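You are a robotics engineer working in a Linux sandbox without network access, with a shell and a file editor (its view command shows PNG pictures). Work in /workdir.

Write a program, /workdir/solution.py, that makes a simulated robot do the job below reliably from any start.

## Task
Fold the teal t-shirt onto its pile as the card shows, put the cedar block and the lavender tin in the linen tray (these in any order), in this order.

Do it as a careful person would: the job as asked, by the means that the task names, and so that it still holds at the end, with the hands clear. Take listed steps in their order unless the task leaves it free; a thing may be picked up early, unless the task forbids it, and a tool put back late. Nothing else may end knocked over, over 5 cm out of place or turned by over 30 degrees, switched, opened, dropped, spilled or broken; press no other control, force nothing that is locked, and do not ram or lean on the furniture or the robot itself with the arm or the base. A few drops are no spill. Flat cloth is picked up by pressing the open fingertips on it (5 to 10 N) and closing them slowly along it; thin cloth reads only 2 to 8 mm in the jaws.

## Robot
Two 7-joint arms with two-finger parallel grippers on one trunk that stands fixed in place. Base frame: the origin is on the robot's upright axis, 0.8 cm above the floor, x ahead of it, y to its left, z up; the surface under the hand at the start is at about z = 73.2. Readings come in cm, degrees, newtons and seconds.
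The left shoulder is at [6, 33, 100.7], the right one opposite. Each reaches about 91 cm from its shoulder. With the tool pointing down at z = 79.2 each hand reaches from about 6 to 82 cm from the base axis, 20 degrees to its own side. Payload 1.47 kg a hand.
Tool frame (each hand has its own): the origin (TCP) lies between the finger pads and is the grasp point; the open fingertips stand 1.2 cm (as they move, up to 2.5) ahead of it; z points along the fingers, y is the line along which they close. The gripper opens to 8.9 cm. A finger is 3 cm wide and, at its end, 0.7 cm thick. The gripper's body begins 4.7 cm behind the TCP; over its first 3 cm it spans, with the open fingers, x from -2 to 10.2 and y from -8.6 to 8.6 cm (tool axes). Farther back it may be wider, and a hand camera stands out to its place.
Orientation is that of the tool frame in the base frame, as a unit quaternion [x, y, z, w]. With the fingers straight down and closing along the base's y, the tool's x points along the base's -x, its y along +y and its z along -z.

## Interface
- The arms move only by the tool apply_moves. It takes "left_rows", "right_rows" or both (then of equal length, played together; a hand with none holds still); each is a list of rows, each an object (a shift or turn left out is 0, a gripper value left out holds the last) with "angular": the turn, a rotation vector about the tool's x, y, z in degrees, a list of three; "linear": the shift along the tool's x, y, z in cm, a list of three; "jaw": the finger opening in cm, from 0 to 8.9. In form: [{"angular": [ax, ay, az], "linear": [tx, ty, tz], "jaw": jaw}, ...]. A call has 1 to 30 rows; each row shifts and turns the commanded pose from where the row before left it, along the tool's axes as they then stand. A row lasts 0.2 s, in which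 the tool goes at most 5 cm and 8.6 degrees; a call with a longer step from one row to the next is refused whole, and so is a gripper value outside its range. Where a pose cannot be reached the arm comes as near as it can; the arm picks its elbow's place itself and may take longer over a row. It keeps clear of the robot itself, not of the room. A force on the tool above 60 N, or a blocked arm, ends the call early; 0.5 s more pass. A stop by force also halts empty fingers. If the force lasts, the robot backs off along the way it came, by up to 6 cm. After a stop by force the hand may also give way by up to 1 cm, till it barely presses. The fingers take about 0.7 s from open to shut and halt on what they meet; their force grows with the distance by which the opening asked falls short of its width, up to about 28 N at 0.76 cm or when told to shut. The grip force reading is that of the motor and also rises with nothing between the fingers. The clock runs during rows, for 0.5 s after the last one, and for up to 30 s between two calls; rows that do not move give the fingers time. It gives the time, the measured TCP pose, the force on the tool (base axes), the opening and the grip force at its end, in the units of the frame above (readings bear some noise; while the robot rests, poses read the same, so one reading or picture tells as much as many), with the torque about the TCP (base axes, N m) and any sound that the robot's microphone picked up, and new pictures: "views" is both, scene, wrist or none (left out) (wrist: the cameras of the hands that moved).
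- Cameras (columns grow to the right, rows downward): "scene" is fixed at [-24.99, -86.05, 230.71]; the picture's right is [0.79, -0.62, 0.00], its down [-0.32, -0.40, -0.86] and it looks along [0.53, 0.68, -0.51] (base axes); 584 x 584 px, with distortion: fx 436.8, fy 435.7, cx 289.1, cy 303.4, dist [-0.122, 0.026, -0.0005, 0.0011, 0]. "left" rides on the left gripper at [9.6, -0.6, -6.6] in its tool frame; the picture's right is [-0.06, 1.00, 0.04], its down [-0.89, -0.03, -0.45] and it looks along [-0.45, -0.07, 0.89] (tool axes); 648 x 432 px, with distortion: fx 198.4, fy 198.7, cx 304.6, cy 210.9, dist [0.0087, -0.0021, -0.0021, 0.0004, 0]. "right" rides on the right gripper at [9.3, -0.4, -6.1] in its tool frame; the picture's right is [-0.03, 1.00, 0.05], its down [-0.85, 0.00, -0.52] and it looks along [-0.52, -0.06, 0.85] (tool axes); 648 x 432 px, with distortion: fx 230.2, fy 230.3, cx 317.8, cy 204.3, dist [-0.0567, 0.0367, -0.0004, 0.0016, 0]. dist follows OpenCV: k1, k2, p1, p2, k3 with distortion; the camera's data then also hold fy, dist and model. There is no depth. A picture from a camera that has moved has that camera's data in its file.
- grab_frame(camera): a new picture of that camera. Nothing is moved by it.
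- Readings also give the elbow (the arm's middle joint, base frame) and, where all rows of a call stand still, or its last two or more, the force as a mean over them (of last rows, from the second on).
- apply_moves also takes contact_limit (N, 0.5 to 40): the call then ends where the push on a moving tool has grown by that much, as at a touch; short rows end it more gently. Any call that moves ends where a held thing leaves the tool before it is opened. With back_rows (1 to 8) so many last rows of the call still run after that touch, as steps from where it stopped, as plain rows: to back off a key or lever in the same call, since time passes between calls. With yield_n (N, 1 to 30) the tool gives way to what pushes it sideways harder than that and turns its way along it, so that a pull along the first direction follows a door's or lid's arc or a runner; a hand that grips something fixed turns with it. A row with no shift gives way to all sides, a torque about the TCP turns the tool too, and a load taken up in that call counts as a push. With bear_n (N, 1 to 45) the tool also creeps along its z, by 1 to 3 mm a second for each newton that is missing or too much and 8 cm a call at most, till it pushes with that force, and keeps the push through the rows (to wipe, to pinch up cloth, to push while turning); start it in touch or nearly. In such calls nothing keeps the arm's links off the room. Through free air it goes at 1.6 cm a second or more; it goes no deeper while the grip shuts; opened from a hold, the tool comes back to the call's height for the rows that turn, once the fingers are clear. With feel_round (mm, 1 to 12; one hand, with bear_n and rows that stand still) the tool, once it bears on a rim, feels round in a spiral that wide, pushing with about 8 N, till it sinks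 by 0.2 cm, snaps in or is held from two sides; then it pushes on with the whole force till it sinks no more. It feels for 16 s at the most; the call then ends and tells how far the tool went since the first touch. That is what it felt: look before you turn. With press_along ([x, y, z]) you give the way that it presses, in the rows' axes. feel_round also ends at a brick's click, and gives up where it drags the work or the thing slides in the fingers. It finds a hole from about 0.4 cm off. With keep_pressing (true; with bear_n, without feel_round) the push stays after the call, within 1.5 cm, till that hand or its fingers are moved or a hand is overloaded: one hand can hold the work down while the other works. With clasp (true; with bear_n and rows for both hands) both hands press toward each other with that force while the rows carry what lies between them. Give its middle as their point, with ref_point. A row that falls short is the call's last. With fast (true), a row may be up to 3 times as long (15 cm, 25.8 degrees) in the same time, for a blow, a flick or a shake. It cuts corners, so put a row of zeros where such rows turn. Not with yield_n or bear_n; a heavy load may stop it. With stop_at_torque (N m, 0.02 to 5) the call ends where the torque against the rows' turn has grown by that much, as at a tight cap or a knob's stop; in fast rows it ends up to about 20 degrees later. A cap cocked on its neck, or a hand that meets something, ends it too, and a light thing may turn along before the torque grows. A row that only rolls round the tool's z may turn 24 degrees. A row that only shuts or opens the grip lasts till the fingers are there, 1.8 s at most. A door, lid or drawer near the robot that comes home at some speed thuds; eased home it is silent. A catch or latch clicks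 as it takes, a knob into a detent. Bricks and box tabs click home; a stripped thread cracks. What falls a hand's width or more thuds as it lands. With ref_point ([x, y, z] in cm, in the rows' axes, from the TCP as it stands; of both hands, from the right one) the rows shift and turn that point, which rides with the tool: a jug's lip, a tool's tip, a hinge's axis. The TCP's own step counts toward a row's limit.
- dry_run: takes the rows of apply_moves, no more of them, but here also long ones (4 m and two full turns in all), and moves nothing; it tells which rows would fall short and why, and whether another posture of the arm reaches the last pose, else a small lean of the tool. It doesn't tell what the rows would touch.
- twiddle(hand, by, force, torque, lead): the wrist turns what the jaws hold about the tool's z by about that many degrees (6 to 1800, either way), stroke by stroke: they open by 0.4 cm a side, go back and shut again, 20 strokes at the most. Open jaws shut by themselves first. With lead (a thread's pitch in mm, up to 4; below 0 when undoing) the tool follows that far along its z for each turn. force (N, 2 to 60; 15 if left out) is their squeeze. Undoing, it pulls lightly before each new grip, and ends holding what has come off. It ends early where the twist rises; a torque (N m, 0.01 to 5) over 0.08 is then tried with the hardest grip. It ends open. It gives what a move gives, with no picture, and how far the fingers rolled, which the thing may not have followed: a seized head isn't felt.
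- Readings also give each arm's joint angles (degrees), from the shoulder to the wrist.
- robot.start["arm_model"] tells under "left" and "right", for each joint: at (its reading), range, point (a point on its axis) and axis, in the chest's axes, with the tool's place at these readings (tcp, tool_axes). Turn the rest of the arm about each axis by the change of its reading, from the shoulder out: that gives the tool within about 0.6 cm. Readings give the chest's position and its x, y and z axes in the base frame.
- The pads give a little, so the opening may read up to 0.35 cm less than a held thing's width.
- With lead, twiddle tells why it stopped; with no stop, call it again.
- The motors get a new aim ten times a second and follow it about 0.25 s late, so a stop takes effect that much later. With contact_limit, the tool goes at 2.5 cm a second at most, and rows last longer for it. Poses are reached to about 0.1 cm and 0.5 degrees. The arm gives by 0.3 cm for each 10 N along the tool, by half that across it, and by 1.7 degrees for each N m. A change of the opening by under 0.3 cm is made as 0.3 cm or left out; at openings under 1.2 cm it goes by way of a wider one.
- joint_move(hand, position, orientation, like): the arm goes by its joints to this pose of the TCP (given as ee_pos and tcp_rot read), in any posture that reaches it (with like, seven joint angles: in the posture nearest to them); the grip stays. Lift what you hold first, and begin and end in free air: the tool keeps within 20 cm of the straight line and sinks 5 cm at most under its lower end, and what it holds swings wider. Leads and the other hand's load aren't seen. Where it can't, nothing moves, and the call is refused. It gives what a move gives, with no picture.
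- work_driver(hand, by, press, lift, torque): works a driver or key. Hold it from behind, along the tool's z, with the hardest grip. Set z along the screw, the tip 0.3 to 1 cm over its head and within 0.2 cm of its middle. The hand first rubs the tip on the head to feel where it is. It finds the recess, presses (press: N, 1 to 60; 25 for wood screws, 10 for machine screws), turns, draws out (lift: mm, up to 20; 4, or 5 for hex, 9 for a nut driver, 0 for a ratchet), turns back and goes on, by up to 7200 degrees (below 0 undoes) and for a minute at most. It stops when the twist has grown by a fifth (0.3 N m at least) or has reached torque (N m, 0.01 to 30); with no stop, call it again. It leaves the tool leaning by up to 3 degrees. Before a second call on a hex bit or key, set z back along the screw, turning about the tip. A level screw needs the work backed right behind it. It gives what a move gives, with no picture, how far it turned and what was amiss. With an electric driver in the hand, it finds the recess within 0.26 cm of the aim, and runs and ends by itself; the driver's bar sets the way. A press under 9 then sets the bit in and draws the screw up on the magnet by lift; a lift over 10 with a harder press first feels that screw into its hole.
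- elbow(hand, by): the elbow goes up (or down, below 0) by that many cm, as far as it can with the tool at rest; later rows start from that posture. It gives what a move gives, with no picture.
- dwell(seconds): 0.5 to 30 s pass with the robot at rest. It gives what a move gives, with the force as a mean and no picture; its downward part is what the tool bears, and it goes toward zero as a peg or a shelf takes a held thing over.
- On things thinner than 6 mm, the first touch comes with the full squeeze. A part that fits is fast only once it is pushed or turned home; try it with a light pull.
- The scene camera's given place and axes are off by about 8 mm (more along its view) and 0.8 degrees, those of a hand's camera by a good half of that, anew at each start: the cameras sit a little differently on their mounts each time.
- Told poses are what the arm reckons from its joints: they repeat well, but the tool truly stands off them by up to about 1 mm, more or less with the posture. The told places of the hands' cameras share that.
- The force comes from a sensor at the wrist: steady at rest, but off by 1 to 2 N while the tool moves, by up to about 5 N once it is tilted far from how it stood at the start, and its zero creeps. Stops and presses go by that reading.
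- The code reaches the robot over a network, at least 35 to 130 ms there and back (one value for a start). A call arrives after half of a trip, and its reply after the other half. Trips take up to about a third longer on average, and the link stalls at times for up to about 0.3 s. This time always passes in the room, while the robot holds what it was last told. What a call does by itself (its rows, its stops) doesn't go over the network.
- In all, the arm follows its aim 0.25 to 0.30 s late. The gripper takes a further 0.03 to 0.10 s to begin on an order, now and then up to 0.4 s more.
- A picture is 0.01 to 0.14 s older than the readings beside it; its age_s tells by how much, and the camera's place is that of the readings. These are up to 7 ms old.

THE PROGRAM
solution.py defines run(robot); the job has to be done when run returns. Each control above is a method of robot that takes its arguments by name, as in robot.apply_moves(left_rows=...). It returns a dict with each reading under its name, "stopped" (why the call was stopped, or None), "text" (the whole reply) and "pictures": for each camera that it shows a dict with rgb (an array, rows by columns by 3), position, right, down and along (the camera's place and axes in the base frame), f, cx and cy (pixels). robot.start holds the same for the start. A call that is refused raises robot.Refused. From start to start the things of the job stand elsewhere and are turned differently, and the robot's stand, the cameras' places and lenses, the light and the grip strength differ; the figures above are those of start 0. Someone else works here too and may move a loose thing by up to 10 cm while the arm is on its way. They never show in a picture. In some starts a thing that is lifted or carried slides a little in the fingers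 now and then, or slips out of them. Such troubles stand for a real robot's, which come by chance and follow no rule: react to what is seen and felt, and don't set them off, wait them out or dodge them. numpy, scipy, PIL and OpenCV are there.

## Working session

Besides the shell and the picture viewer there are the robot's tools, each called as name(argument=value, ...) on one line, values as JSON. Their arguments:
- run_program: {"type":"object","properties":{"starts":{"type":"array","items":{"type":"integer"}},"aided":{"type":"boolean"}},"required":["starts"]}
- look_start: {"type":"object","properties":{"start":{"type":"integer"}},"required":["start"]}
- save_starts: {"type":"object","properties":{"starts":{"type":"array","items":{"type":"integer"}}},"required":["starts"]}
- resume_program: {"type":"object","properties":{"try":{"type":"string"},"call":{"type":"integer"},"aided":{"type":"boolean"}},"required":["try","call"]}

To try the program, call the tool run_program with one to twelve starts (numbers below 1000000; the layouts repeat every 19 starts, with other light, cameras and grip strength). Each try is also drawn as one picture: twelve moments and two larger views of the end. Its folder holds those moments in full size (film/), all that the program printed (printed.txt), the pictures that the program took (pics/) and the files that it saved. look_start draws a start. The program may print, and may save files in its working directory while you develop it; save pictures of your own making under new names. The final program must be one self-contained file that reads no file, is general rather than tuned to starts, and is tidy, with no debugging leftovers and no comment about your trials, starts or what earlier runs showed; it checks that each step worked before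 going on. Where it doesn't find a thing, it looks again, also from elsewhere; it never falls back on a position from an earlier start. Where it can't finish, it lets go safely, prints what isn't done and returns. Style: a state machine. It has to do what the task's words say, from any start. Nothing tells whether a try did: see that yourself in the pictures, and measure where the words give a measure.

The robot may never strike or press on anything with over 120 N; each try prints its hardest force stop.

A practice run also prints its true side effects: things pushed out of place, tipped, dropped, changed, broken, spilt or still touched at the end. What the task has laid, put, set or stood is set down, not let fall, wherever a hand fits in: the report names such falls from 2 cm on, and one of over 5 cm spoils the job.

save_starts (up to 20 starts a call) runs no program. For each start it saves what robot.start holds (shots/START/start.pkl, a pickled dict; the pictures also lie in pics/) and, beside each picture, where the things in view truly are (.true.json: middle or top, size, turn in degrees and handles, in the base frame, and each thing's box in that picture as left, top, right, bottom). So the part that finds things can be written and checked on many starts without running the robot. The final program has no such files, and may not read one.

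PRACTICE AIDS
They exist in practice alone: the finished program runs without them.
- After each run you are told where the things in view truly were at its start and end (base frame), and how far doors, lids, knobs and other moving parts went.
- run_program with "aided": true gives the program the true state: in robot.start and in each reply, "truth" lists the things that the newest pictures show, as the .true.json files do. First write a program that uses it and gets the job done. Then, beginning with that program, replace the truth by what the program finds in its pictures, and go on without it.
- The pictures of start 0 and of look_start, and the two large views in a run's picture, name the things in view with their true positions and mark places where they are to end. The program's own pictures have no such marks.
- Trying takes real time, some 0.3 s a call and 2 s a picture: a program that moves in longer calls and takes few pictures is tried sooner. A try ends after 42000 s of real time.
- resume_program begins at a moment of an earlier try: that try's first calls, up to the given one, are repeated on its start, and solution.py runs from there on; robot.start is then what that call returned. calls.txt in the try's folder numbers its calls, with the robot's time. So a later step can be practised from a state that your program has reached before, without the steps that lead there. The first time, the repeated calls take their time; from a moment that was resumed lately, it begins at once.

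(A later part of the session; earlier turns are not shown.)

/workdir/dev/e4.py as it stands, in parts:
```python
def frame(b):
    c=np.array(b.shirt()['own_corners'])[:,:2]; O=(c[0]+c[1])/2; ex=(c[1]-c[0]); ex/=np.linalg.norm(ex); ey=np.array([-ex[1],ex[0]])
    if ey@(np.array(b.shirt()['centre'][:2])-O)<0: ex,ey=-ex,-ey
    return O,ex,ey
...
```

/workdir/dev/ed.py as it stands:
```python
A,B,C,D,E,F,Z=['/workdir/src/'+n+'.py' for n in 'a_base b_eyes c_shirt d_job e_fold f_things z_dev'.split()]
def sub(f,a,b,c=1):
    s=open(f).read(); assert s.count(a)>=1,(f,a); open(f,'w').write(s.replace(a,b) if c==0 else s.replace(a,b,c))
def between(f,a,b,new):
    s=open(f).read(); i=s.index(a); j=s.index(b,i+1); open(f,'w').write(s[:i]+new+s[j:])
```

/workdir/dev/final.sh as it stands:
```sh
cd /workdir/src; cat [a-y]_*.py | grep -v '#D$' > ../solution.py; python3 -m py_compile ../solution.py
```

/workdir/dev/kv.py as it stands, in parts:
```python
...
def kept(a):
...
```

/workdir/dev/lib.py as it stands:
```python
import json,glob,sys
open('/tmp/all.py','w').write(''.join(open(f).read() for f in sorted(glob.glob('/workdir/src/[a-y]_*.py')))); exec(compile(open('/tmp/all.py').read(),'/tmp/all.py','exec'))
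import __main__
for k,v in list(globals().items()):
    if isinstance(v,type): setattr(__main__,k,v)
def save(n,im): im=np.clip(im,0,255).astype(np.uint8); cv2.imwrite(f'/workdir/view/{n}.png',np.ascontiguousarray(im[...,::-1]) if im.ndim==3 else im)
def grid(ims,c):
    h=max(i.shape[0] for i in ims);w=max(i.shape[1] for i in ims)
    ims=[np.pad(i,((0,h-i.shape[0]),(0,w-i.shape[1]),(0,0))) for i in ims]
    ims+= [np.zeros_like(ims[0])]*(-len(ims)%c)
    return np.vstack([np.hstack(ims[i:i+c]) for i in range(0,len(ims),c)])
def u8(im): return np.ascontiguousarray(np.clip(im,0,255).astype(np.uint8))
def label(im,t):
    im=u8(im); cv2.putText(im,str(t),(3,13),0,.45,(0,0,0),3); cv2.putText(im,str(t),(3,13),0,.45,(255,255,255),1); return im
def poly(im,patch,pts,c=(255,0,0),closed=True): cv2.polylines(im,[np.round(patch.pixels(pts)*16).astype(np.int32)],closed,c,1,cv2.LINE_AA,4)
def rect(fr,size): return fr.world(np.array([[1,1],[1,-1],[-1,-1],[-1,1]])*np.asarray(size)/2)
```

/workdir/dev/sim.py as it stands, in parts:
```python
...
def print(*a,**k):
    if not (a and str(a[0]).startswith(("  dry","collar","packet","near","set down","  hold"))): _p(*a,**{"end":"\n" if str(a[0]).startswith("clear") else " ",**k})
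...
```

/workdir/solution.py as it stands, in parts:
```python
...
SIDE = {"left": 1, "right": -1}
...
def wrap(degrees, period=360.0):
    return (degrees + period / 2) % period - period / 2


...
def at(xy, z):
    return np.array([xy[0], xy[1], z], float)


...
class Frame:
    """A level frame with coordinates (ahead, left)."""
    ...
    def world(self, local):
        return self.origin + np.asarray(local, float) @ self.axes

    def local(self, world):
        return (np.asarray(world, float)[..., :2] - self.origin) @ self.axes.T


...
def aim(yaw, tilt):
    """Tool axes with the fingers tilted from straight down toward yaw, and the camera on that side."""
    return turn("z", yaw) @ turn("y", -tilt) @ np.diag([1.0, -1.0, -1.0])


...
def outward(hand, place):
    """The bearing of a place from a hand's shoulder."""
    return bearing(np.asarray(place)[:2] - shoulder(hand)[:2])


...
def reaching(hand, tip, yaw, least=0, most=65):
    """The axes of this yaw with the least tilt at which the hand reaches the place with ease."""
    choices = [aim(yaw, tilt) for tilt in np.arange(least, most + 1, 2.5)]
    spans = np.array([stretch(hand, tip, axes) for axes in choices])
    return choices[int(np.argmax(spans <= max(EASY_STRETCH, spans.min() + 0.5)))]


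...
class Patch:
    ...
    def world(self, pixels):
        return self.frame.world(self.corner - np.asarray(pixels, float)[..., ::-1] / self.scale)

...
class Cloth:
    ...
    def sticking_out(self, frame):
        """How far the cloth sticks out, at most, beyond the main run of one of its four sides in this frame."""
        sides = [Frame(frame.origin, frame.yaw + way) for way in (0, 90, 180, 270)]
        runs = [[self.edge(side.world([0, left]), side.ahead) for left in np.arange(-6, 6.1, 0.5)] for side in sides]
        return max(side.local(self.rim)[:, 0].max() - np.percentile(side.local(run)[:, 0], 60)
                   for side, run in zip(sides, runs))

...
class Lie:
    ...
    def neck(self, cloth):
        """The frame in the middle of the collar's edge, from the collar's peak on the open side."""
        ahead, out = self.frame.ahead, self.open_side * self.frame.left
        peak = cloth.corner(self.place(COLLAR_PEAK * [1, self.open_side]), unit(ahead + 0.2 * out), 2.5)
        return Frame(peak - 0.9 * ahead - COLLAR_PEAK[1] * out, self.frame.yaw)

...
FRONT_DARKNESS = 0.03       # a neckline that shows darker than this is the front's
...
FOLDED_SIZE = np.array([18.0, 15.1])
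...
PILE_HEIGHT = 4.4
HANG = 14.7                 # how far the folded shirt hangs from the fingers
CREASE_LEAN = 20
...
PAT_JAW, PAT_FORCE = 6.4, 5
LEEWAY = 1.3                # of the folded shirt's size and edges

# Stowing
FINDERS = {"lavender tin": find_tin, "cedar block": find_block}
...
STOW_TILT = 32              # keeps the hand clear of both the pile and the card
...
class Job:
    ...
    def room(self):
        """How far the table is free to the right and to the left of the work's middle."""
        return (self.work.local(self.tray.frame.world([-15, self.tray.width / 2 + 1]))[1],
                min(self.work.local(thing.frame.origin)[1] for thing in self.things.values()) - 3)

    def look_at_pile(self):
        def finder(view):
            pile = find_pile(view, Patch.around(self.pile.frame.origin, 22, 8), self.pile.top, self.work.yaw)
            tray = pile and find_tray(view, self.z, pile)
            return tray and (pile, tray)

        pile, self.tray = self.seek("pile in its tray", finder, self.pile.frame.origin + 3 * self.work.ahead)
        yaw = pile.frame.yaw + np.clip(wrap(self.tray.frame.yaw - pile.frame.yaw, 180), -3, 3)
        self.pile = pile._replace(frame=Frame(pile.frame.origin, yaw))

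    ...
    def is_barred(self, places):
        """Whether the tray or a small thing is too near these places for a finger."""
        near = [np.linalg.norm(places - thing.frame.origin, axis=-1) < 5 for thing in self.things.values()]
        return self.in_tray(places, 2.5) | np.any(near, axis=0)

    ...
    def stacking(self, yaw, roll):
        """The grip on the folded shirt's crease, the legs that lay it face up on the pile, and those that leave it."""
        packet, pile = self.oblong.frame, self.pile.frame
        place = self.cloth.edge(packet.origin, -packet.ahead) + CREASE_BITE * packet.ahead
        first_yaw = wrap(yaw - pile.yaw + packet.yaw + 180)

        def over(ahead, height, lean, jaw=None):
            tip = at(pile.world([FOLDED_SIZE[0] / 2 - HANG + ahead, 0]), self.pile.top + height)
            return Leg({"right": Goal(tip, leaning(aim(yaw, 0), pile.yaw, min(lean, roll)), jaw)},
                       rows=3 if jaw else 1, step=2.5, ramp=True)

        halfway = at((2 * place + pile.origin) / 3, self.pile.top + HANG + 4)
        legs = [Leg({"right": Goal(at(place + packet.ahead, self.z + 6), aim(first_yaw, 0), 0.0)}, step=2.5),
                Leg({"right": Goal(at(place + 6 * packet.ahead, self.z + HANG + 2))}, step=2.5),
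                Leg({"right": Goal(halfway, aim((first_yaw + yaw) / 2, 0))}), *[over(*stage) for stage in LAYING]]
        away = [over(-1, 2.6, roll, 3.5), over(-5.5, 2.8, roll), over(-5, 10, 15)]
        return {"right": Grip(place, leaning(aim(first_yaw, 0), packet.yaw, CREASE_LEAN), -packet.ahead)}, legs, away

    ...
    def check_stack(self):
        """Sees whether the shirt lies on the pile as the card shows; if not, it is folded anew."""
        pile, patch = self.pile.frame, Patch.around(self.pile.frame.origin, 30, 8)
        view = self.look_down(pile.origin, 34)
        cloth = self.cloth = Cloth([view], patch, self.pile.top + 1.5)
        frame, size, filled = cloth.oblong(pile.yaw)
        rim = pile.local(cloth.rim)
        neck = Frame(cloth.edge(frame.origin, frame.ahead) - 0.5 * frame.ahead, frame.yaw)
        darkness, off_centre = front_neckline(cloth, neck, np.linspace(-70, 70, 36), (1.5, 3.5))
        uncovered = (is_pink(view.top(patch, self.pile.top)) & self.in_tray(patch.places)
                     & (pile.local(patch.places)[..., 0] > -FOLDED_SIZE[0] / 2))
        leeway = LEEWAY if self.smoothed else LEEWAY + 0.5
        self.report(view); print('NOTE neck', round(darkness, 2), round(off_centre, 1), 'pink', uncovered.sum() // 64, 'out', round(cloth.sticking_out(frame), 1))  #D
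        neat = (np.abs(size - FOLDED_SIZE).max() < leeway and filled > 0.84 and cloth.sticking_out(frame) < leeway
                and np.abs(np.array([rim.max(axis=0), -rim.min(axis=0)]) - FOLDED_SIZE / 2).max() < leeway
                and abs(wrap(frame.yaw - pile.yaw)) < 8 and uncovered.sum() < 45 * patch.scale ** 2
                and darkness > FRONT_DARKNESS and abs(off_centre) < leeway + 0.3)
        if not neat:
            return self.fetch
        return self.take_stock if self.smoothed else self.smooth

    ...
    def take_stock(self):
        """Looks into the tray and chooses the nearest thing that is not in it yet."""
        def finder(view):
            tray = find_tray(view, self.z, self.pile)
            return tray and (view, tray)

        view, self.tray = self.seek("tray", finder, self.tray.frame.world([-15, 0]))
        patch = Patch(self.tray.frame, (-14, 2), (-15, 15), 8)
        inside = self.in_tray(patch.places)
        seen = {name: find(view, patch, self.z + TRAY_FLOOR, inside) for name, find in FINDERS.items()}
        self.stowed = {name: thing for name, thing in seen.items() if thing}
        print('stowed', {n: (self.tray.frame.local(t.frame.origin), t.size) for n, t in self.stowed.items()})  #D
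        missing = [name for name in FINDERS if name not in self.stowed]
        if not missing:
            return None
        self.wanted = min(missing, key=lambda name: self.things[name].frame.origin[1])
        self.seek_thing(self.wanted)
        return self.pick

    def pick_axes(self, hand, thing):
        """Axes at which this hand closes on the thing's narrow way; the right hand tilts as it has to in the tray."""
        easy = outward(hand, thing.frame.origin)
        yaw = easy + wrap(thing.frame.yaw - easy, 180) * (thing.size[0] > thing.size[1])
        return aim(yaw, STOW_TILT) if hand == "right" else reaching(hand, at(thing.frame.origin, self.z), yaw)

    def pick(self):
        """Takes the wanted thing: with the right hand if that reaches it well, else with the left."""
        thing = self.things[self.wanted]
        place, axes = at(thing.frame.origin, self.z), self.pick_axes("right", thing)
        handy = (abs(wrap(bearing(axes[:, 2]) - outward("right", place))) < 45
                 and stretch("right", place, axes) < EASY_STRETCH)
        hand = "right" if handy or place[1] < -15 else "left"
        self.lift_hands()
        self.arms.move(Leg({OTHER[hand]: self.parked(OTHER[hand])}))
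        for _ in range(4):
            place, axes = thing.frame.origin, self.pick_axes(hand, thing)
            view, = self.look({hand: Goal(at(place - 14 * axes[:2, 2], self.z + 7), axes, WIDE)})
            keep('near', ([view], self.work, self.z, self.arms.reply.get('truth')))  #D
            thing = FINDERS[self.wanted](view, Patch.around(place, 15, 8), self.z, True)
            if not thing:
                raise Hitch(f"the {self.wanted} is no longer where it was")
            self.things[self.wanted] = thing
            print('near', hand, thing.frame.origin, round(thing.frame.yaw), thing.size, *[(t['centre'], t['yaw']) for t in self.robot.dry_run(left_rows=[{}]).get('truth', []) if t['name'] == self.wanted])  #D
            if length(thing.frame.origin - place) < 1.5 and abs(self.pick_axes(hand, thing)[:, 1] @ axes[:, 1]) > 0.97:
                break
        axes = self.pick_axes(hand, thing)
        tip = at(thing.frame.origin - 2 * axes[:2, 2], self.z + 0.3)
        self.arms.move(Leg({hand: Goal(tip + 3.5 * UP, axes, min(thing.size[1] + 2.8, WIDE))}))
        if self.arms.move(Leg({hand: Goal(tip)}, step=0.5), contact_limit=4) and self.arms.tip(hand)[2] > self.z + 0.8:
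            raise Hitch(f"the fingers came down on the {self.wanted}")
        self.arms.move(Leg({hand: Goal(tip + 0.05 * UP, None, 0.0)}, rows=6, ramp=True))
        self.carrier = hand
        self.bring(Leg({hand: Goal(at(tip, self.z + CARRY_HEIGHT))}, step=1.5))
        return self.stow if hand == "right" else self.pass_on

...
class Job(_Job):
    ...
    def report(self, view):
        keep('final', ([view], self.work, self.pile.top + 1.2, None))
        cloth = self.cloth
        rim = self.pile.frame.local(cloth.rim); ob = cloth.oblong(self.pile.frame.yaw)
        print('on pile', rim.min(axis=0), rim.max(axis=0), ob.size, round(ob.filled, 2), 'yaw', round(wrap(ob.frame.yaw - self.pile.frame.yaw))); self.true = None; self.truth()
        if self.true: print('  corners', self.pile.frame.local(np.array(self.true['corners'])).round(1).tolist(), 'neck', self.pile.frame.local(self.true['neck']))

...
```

View /workdir/view/a.png

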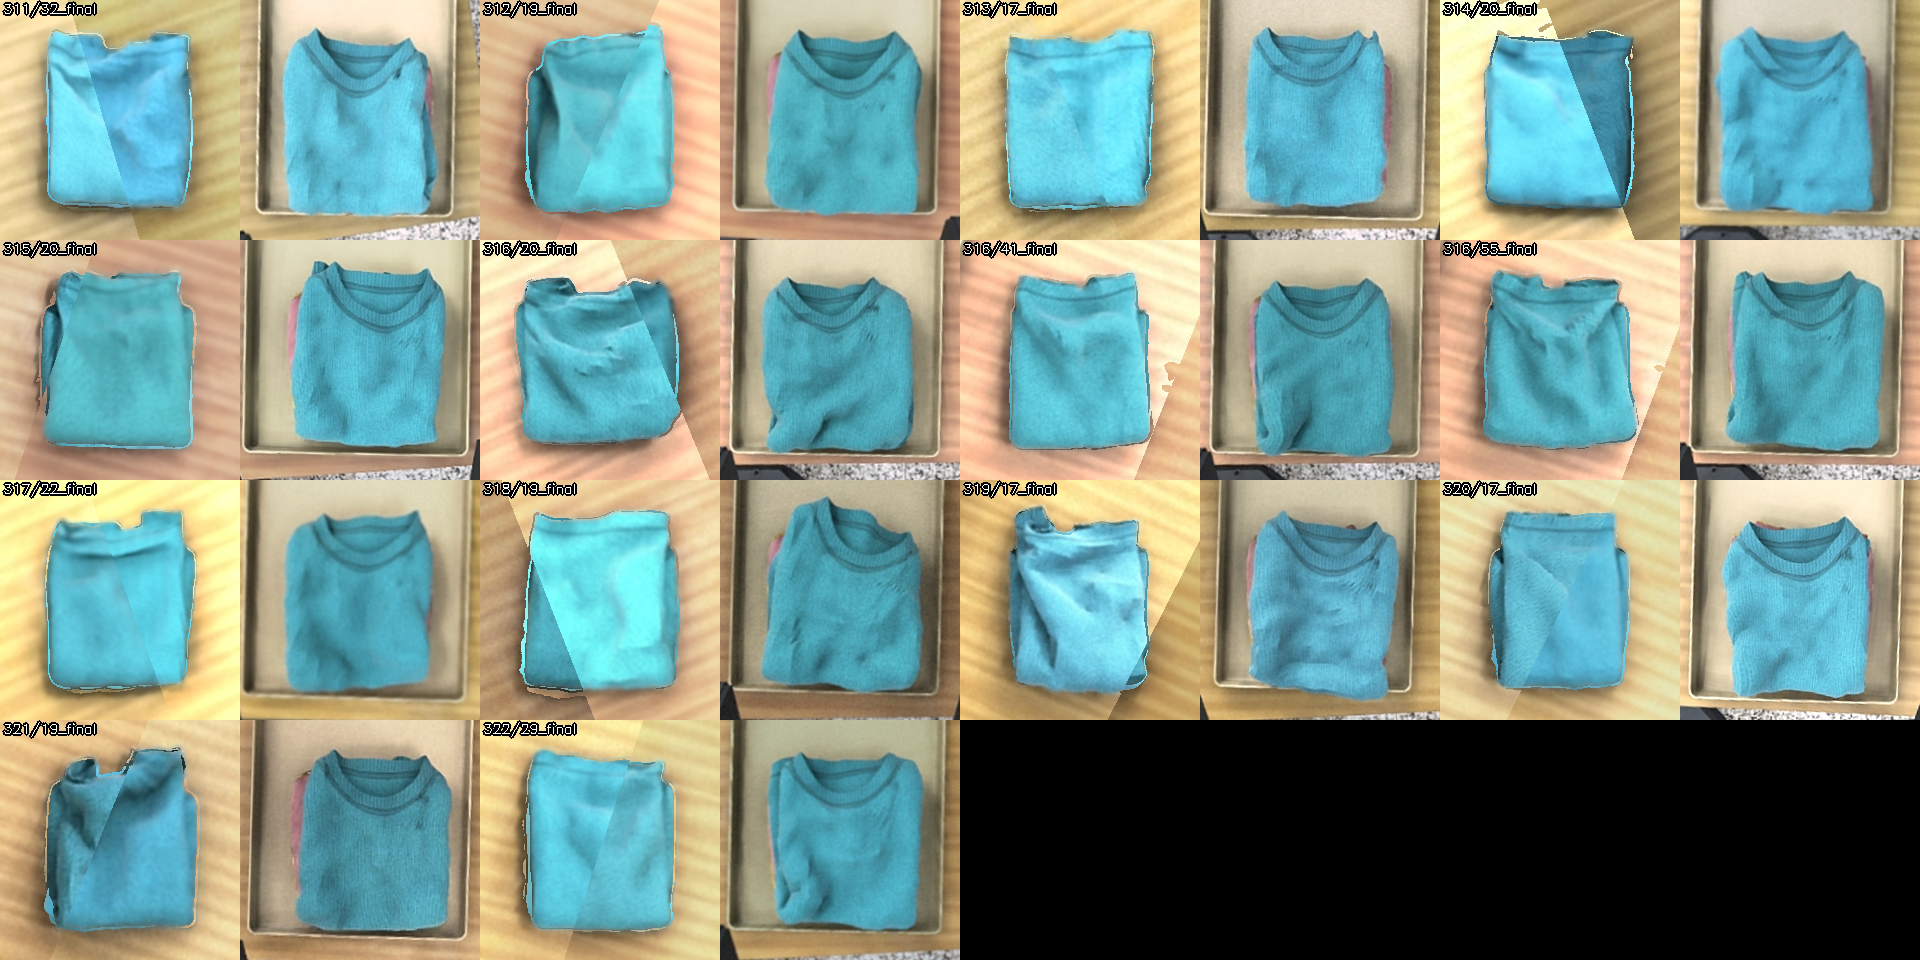

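```bash
cd /workdir/dev && python3 - <<'EOF'
from kv import *
for s in range(311,323):
    print(s,[t['lies_open'] for n,k in kept(f'31_{s}/cloth') for t in k[3] if 'teal' in t['name']][:24])
EOF
python3 sp.py 31 2>&1 | tail -60 | cut -c1-200
```

```text
311 [0.24, 0.57, 0.74, 0.75, 0.74, 0.71, 0.69, 0.81, 0.66, 0.65, 0.72, 0.64, 0.74, 0.67, 0.75, 0.69, 0.47, 0.49, 0.26]
312 [0.28, 0.73, 0.82, 0.85, 0.63, 0.7, 0.46, 0.47, 0.26]
313 [0.22, 0.77, 0.71, 0.68, 0.47, 0.48, 0.26]
314 [0.22, 0.59, 0.76, 0.76, 0.71, 0.7, 0.49, 0.5, 0.26]
315 [1.0, 0.79, 0.7, 0.74, 0.74, 0.77, 0.76, 0.72, 0.49, 0.49, 0.27]
316 [0.24, 0.71, 0.67, 0.66, 0.72, 0.73, 0.67, 0.47, 0.49, 0.26, 0.31, 0.59, 0.53, 0.7, 0.67, 0.73, 0.77, 0.74, 0.74, 0.7, 0.71, 0.45, 0.46, 0.25]
317 [0.23, 0.51, 0.72, 0.57, 0.72, 0.72, 0.48, 0.49, 0.26]
318 [0.24, 0.73, 0.86, 0.68, 0.72, 0.47, 0.5, 0.27]
319 [0.24, 0.64, 0.52, 0.69, 0.44, 0.46, 0.24]
320 [0.24, 0.71, 0.68, 0.71, 0.43, 0.44, 0.25]
321 [0.23, 0.72, 0.88, 0.7, 0.7, 0.74, 0.47, 0.5, 0.26]
322 [0.27, 0.52, 0.71, 0.7, 0.75, 0.67, 0.67, 0.72, 0.71, 0.54, 0.62, 0.73, 0.47, 0.49, 0.26]
                       hAl   hIn   cAl   cIn   len  neck   err   crC   crH  hemN  hemF cuffF    lN    lF   lNk
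flip 11/12l m0.11      1.2   1.5   1.0   0.4  23.9   0.2  -0.0   9.8   9.1 -10.1   3.0  -2.4 -17.2 -15.1  15.9
flip 11/18l m0.14      1.6   0.6   0.3   0.7  23.6   6.8   0.1  10.6   8.8 -10.2   2.8  -4.0 -13.8 -15.0  16.3
flip 13/10l m0.21      1.4   1.8  -0.8   1.2  24.6   1.7  -0.2   9.2   8.4 -10.9   2.2  -3.2 -16.7 -15.2  14.4
flip 14/12l m0.14      1.8   1.3   0.9   0.4  23.5   0.6   0.1   9.5   8.1 -11.6   2.0  -2.7 -16.0 -15.2  16.3
flip 15/7l m0.06       1.4   2.1   1.5   1.1  25.5   0.2  -0.1   9.4   9.0 -11.4   2.4  -2.6 -17.8 -15.6  16.6
flip 15/13r m0.12      1.6   1.8   0.9   0.7  22.9   0.2  -0.1   9.5  10.1  -9.5   3.3  -2.9 -18.3 -15.3  15.9
flip 16/34r m0.17      1.8   1.7  -0.2   2.5  23.2   5.9  -0.2   8.5   8.4 -10.9   2.3  -4.0 -14.3 -15.3  16.6
flip 20/10r m0.32      1.6   1.7   1.4   0.8  23.4   1.1   0.4   8.7   7.1 -10.7   0.5  -1.9 -15.8 -14.6  14.4
flip 22/14l m0.16      1.3   2.1   0.2   0.0  24.0   1.7   5.0  10.4  -0.0 -14.1 -13.2   8.7  13.0 -10.9   3.6
flip 22/15l m0.13      1.5   1.6   1.4   1.3  22.2   1.8  -0.3  10.0   9.0 -11.6   3.8  -2.6 -15.0 -14.3  16.9
mean                   1.5   1.6   0.6   0.9  23.7   2.0   0.5   9.6   7.8 -11.1   0.9  -1.8 -13.2 -14.7  14.7
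non  12/12r m0.15      0.6   1.4   1.1   1.0  23.7   3.3  -0.2   9.3   4.9 -12.3   0.6  -5.4 -17.0 -16.0  13.3
non  16/11l m0.29      1.1   0.8   0.9   1.5  21.8   0.9  -0.3   8.4   6.1  -9.8   4.6  -4.3 -17.8 -15.8  12.9
non  16/28r m0.17      1.3   1.4   1.4   1.6  24.2   2.2  -0.1   8.7   8.0  -9.8   2.7  -4.6 -18.0 -16.4  13.9
non  18/12l m0.16      1.5   0.6   1.2   1.2  23.4   1.9  -0.3   9.2   7.7 -10.4   2.6  -4.1 -15.5 -16.1  16.2
non  21/11r m0.25      0.2   1.0   1.2   1.0  25.2   0.3  -0.3   9.4   7.0 -10.7   1.5  -2.0 -17.5 -16.5  13.5
mean                   0.9   1.0   1.2   1.2  23.7   1.7  -0.3   9.0   6.7 -10.6   2.4  -4.1 -17.2 -16.2  14.0
re   11/13l m0.17      1.2   1.8   1.6   0.8  24.4   1.3  -0.4   9.4   8.4 -11.9   2.0  -3.1 -17.0 -15.9  15.0
re   11/14l m0.15      1.3   2.1   1.3   1.3  24.9   0.9  -0.1   9.6   9.8  -7.7   1.9  -3.4 -18.7 -15.9  14.7
re   11/15l m0.15      0.9   2.2   1.3   1.3  25.2   2.5  -0.4   9.8   8.6  -9.8   1.9  -3.7 -15.7 -16.0  14.8
re   11/19l m0.28      1.6   1.9   1.2   1.2  24.6   3.3  -0.0  10.2   9.5  -7.6   3.2  -2.9 -16.9 -16.4  14.4
re   11/20l m0.16      1.1   1.7   1.5   1.4  24.0   3.4  -0.3   9.4   9.4 -10.1   4.8  -4.1 -16.5 -16.2  15.8
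re   11/21l m0.36      1.4   2.3   1.3   1.3  25.4   0.8  -0.1   9.4  10.4  -6.8   3.2  -2.7 -15.3 -15.9  14.0
re   11/25l m0.18      1.5   2.1   1.8   1.2  24.6   1.5  -0.3   9.8   9.4 -11.7   4.4  -1.9 -16.5 -16.3  15.3
re   11/26l m0.17      1.3   2.2   1.3   1.4  24.6   2.5   0.1  10.2   9.8  -9.1   4.2  -3.6 -16.1 -17.0  15.1
re   12/13r m0.16      1.4   1.7   0.7   1.9  22.4   3.4   0.3  10.1   9.5  -9.3   3.4  -4.0 -15.4 -15.5  16.6
re   13/11l m0.11      1.6   2.1   1.4   1.4  24.2   3.8   0.1  10.2   9.4  -9.2   3.0  -4.2 -15.5 -16.5  15.6
re   14/13l m0.11      1.0   1.5   1.5   1.3  24.6   2.4  -0.1   9.8   8.6  -9.7   1.9  -3.6 -17.1 -16.6  14.9
re   14/14l m0.10      1.3   1.4   1.3   1.3  24.1   3.4   0.3  10.3   8.9  -9.3   2.8  -4.0 -16.1 -15.8  16.3
re   15/8l m0.22       1.4   2.0   1.5   1.8  25.1   7.5  -0.2  11.4   9.2 -11.1   1.8  -4.5 -13.8 -16.5  15.5
re   15/9l m0.09       1.4   2.5   1.5   1.2  25.2   0.2   0.0   9.5   9.0  -9.2   0.8  -2.7 -19.5 -16.2  15.0
re   15/10l m0.11      1.4   2.4   1.6   1.4  25.0   2.5  -0.5  10.1   8.6 -10.5   1.3  -3.2 -17.7 -16.7  15.4
re   15/14r m0.12      1.6   2.1   1.5   1.6  24.8   3.6  -0.0  10.6   8.9 -10.7   1.6  -3.4 -16.2 -16.5  15.8
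re   16/12l m0.13      1.0   2.4   1.4   1.3  24.4  -0.1  -0.2   9.1  10.7  -6.3   3.9  -2.9 -20.3 -16.4  14.3
re   16/13l m0.21      1.5   1.8   1.6   1.8  24.4   2.9  -0.6   9.5   9.7 -10.6   4.2  -3.5 -17.0 -16.4  15.7
re   16/14l m0.22      1.5   2.3   1.3   1.4  25.4   2.7   0.0   9.9  10.3  -8.3   4.5  -3.8 -15.9 -16.7  15.1
re   16/29r m0.15      1.2   2.5   1.5   1.3  24.1   3.1  -0.1   9.3   9.4 -10.2   3.5  -3.6 -16.0 -16.1  15.8
re   16/30r m0.13      1.3   1.7   1.6   1.6  24.5  -0.2  -0.1   8.9   8.2 -11.6   2.5  -3.0 -17.7 -16.1  15.7
re   16/31r m0.14      1.6   2.3   1.1   1.6  24.6   0.8  -0.4   9.3   9.5  -8.7   2.7  -3.2 -19.0 -16.6  14.8
re   16/35r m0.16      1.6   1.8   1.2   1.6  24.9   4.0  -0.1  10.1   8.4 -11.3   2.3  -3.3 -15.6 -16.5  15.3
re   16/49r m0.11      1.4   2.0   1.4   1.7  24.6   1.2   0.1   8.9   8.6 -11.4   2.1  -3.0 -17.1 -16.4  15.6
re   17/15l m0.14      1.4   2.1   1.5   1.5  24.5   2.8  -0.2   9.3   8.5 -10.6   0.7  -3.9 -16.8 -15.2  15.5
re   17/16l m0.14      1.4   2.3   1.5   2.1  24.2   0.6  -0.1   9.1   9.5  -9.4   2.3  -4.3 -18.0 -15.7  15.5
re   18/13l m0.09      1.4   1.1   1.4   1.2  23.6   1.9  -0.0  10.0   8.8  -9.5   2.8  -3.2 -16.7 -15.1  16.2
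re   19/11r m0.15      1.4   1.9   1.0   1.4  23.4   4.5   0.1  11.0   9.0  -9.4   2.1  -2.7 -16.4 -15.9  15.0
re   20/11r m0.15      1.4   2.1   1.4   1.6  24.2   3.3   0.4   9.5   8.7 -11.0   1.8  -4.4 -15.8 -16.0  15.5
re   21/12r m0.16      1.2   2.1   1.2   1.4  23.6   2.1  -0.2   9.4  10.4  -7.5   3.3  -4.6 -18.7 -16.0  15.0
re   21/13r m0.17      1.5   1.7   1.1   1.2  25.5   2.1  -0.1  10.0   9.4 -11.2   3.0  -3.4 -16.4 -16.8  15.9
re   22/16l m0.19      1.5   2.3   1.5   1.1  24.2   5.7  -0.2  10.9   8.3 -10.4   0.7  -3.7 -15.0 -16.0  15.3
re   22/17l m0.23      1.3   2.1   1.1   1.4  25.0   1.1  -0.2   9.8   9.5  -8.1   2.4  -2.8 -16.7 -16.6  14.1
re   22/18l m0.13      1.9   0.4   1.6   1.3  20.8   1.9  -0.4  10.0   8.3  -9.3   3.3  -3.2 -16.5 -15.3  15.4
re   22/23r m0.14      1.1   2.2   1.6   1.5  24.4   2.9  -0.1  10.2   8.8 -10.8   2.1  -3.4 -16.5 -16.1  16.2
mean                   1.4   2.0   1.4   1.4  24.4   2.5  -0.1   9.8   9.2  -9.7   2.6  -3.5 -16.8 -16.2  15.3
```

```bash
cd /workdir/dev && cp -r ../src src31 && cat > e30.py <<'EOF'
from ed import *
sub(D,"np.clip(wrap(self.tray.frame.yaw - pile.frame.yaw, 180), -3, 3)","np.clip(wrap(self.tray.frame.yaw - pile.frame.yaw, 180) / 2, -2, 2)")
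sub(D,"HANG = 14.7 ","HANG = 14.3 ")
sub(E,"self.pile.top + HANG + 4)","self.pile.top + HANG + 4.4)")
sub(E,"self.z + HANG + 2))","self.z + HANG + 2.4))")
between(E,"        leeway = LEEWAY if self.smoothed","        if not neat:","""        flaws = [*(size - FOLDED_SIZE), *(rim.max(axis=0) - FOLDED_SIZE / 2), *(rim.min(axis=0) + FOLDED_SIZE / 2),
                 cloth.sticking_out(frame), off_centre, 1.4 * pile.local(frame.origin)[1],
                 0.7 * pile.local(neck.world([0, off_centre]))[1]]
        self.report(view); print('NOTE neck', round(darkness, 2), round(off_centre, 1), 'pink', uncovered.sum() // 64, 'flaws', np.array(flaws))  #D
        neat = (np.abs(flaws).max() < (LEEWAY if self.smoothed else LEEWAY + 0.5) and darkness > FRONT_DARKNESS
                and filled > 0.84 and abs(wrap(frame.yaw - pile.yaw)) < 8 and uncovered.sum() < 45 * patch.scale ** 2)
""")
sub(E,'''        """Whether the tray or a small thing is too near these places for a finger."""
        near = [np.linalg.norm(places - thing.frame.origin, axis=-1) < 5 for thing in self.things.values()]
''','''        """Whether the tray or a small thing that is to stay is too near these places for a finger."""
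        near = [np.linalg.norm(places - thing.frame.origin, axis=-1) < 5
                for name, thing in self.things.items() if name != self.wanted]
''')
sub(F,"chooses the nearest thing that is not in it yet","chooses a thing that is not in it yet")
sub(F,"""        missing = [name for name in FINDERS if name not in self.stowed]
        if not missing:
            return None
        self.wanted = min(missing, key=lambda name: self.things[name].frame.origin[1])
""","""        self.wanted = next((name for name in FINDERS if name not in self.stowed), None)
        if not self.wanted:
            return None
""")
between(F,'''        """Axes at which this hand closes on the thing's narrow way''',"    def pick(self)",'''        """Axes at which this hand closes on the thing's narrow way or, on a round one, where the fingers have room.
        The right hand tilts as it has to in the tray."""
        place, easy = thing.frame.origin, outward(hand, thing.frame.origin)
        if thing.size[0] > thing.size[1]:
            yaw = easy + wrap(thing.frame.yaw - easy, 180)
        else:
            yaw = min(easy + SIDE[hand] * np.array([0, -20, 20, -40, 40, -60, 60]),
                      key=lambda trial: self.is_barred(Frame(place, trial).world([(0, 4.2), (0, -4.2)])).sum())
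        return aim(yaw, STOW_TILT) if hand == "right" else reaching(hand, at(place, self.z), yaw)

''')
EOF
python3 e30.py; cd ..; sh dev/final.sh; awk 'length>120 {print FNR": "$0}' solution.py; grep -n "#D\|keep(\|pickle\|truth" solution.py; sed -n '/def check_stack/,/def smooth/p' solution.py; python3 - <<'EOF'
import ast,re
s=open('/workdir/solution.py').read()
names=set(re.findall(r'def (\w+)',s))|set(re.findall(r'\b[A-Z][A-Z_]{2,}\b',s))
print([n for n in names if len(re.findall(r'\b'+n+r'\b',s))<2])
EOF
```

```text
    def check_stack(self):
        """Sees whether the shirt lies on the pile as the card shows; if not, it is folded anew."""
        pile, patch = self.pile.frame, Patch.around(self.pile.frame.origin, 30, 8)
        view = self.look_down(pile.origin, 34)
        cloth = self.cloth = Cloth([view], patch, self.pile.top + 1.5)
        frame, size, filled = cloth.oblong(pile.yaw)
        rim = pile.local(cloth.rim)
        neck = Frame(cloth.edge(frame.origin, frame.ahead) - 0.5 * frame.ahead, frame.yaw)
        darkness, off_centre = front_neckline(cloth, neck, np.linspace(-70, 70, 36), (1.5, 3.5))
        uncovered = (is_pink(view.top(patch, self.pile.top)) & self.in_tray(patch.places)
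                     & (pile.local(patch.places)[..., 0] > -FOLDED_SIZE[0] / 2))
        flaws = [*(size - FOLDED_SIZE), *(rim.max(axis=0) - FOLDED_SIZE / 2), *(rim.min(axis=0) + FOLDED_SIZE / 2),
                 cloth.sticking_out(frame), off_centre, 1.4 * pile.local(frame.origin)[1],
                 0.7 * pile.local(neck.world([0, off_centre]))[1]]
        neat = (np.abs(flaws).max() < (LEEWAY if self.smoothed else LEEWAY + 0.5) and darkness > FRONT_DARKNESS
                and filled > 0.84 and abs(wrap(frame.yaw - pile.yaw)) < 8 and uncovered.sum() < 45 * patch.scale ** 2)
        if not neat:
            return self.fetch
        return self.take_stock if self.smoothed else self.smooth

    def smooth(self):
['INTER_CUBIC', 'BORDER_REPLICATE', 'CHAIN_APPROX_NONE', 'RETR_EXTERNAL', 'LUT']
```

```bash
cd /workdir/dev && cat > e31.py <<'EOF'
from ed import *
between(E,"        flaws = [","        return self.take_stock if self.smoothed","""        edges = np.array([rim.max(axis=0), -rim.min(axis=0)]) - FOLDED_SIZE / 2
        flaws = [*(size - FOLDED_SIZE), *edges.flat, cloth.sticking_out(frame), off_centre]
        aside = pile.local([frame.origin, neck.world([0, off_centre])])[:, 1]
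        self.report(view); print('NOTE neck', round(darkness, 2), 'pink', uncovered.sum() // 64, 'flaws', np.array(flaws), aside)  #D
        neat = np.abs(flaws).max() < (LEEWAY if self.smoothed else LEEWAY + 0.5) and filled > 0.84
        square = (np.all(np.abs(aside) < CENTRING) and abs(wrap(frame.yaw - pile.yaw)) < 8
                  and uncovered.sum() < 45 * patch.scale ** 2)
        if not (neat and square and darkness > FRONT_DARKNESS):
            return self.fetch
""")
sub(D,"""size and edges
""","""size and edges
CENTRING = 0.95, 1.9        # how far its middle and its collar may be off the pile's middle line
""")
EOF
python3 e31.py; cd ..; sh dev/final.sh; awk 'length>120 {print FNR": "$0}' solution.py; sed -n '/def check_stack/,/def smooth/p' solution.py; cp solution.py dev/final_v1.py
```

```text
    def check_stack(self):
        """Sees whether the shirt lies on the pile as the card shows; if not, it is folded anew."""
        pile, patch = self.pile.frame, Patch.around(self.pile.frame.origin, 30, 8)
        view = self.look_down(pile.origin, 34)
        cloth = self.cloth = Cloth([view], patch, self.pile.top + 1.5)
        frame, size, filled = cloth.oblong(pile.yaw)
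        rim = pile.local(cloth.rim)
        neck = Frame(cloth.edge(frame.origin, frame.ahead) - 0.5 * frame.ahead, frame.yaw)
        darkness, off_centre = front_neckline(cloth, neck, np.linspace(-70, 70, 36), (1.5, 3.5))
        uncovered = (is_pink(view.top(patch, self.pile.top)) & self.in_tray(patch.places)
                     & (pile.local(patch.places)[..., 0] > -FOLDED_SIZE[0] / 2))
        edges = np.array([rim.max(axis=0), -rim.min(axis=0)]) - FOLDED_SIZE / 2
        flaws = [*(size - FOLDED_SIZE), *edges.flat, cloth.sticking_out(frame), off_centre]
        aside = pile.local([frame.origin, neck.world([0, off_centre])])[:, 1]
        neat = np.abs(flaws).max() < (LEEWAY if self.smoothed else LEEWAY + 0.5) and filled > 0.84
        square = (np.all(np.abs(aside) < CENTRING) and abs(wrap(frame.yaw - pile.yaw)) < 8
                  and uncovered.sum() < 45 * patch.scale ** 2)
        if not (neat and square and darkness > FRONT_DARKNESS):
            return self.fetch
        return self.take_stock if self.smoothed else self.smooth

    def smooth(self):
```

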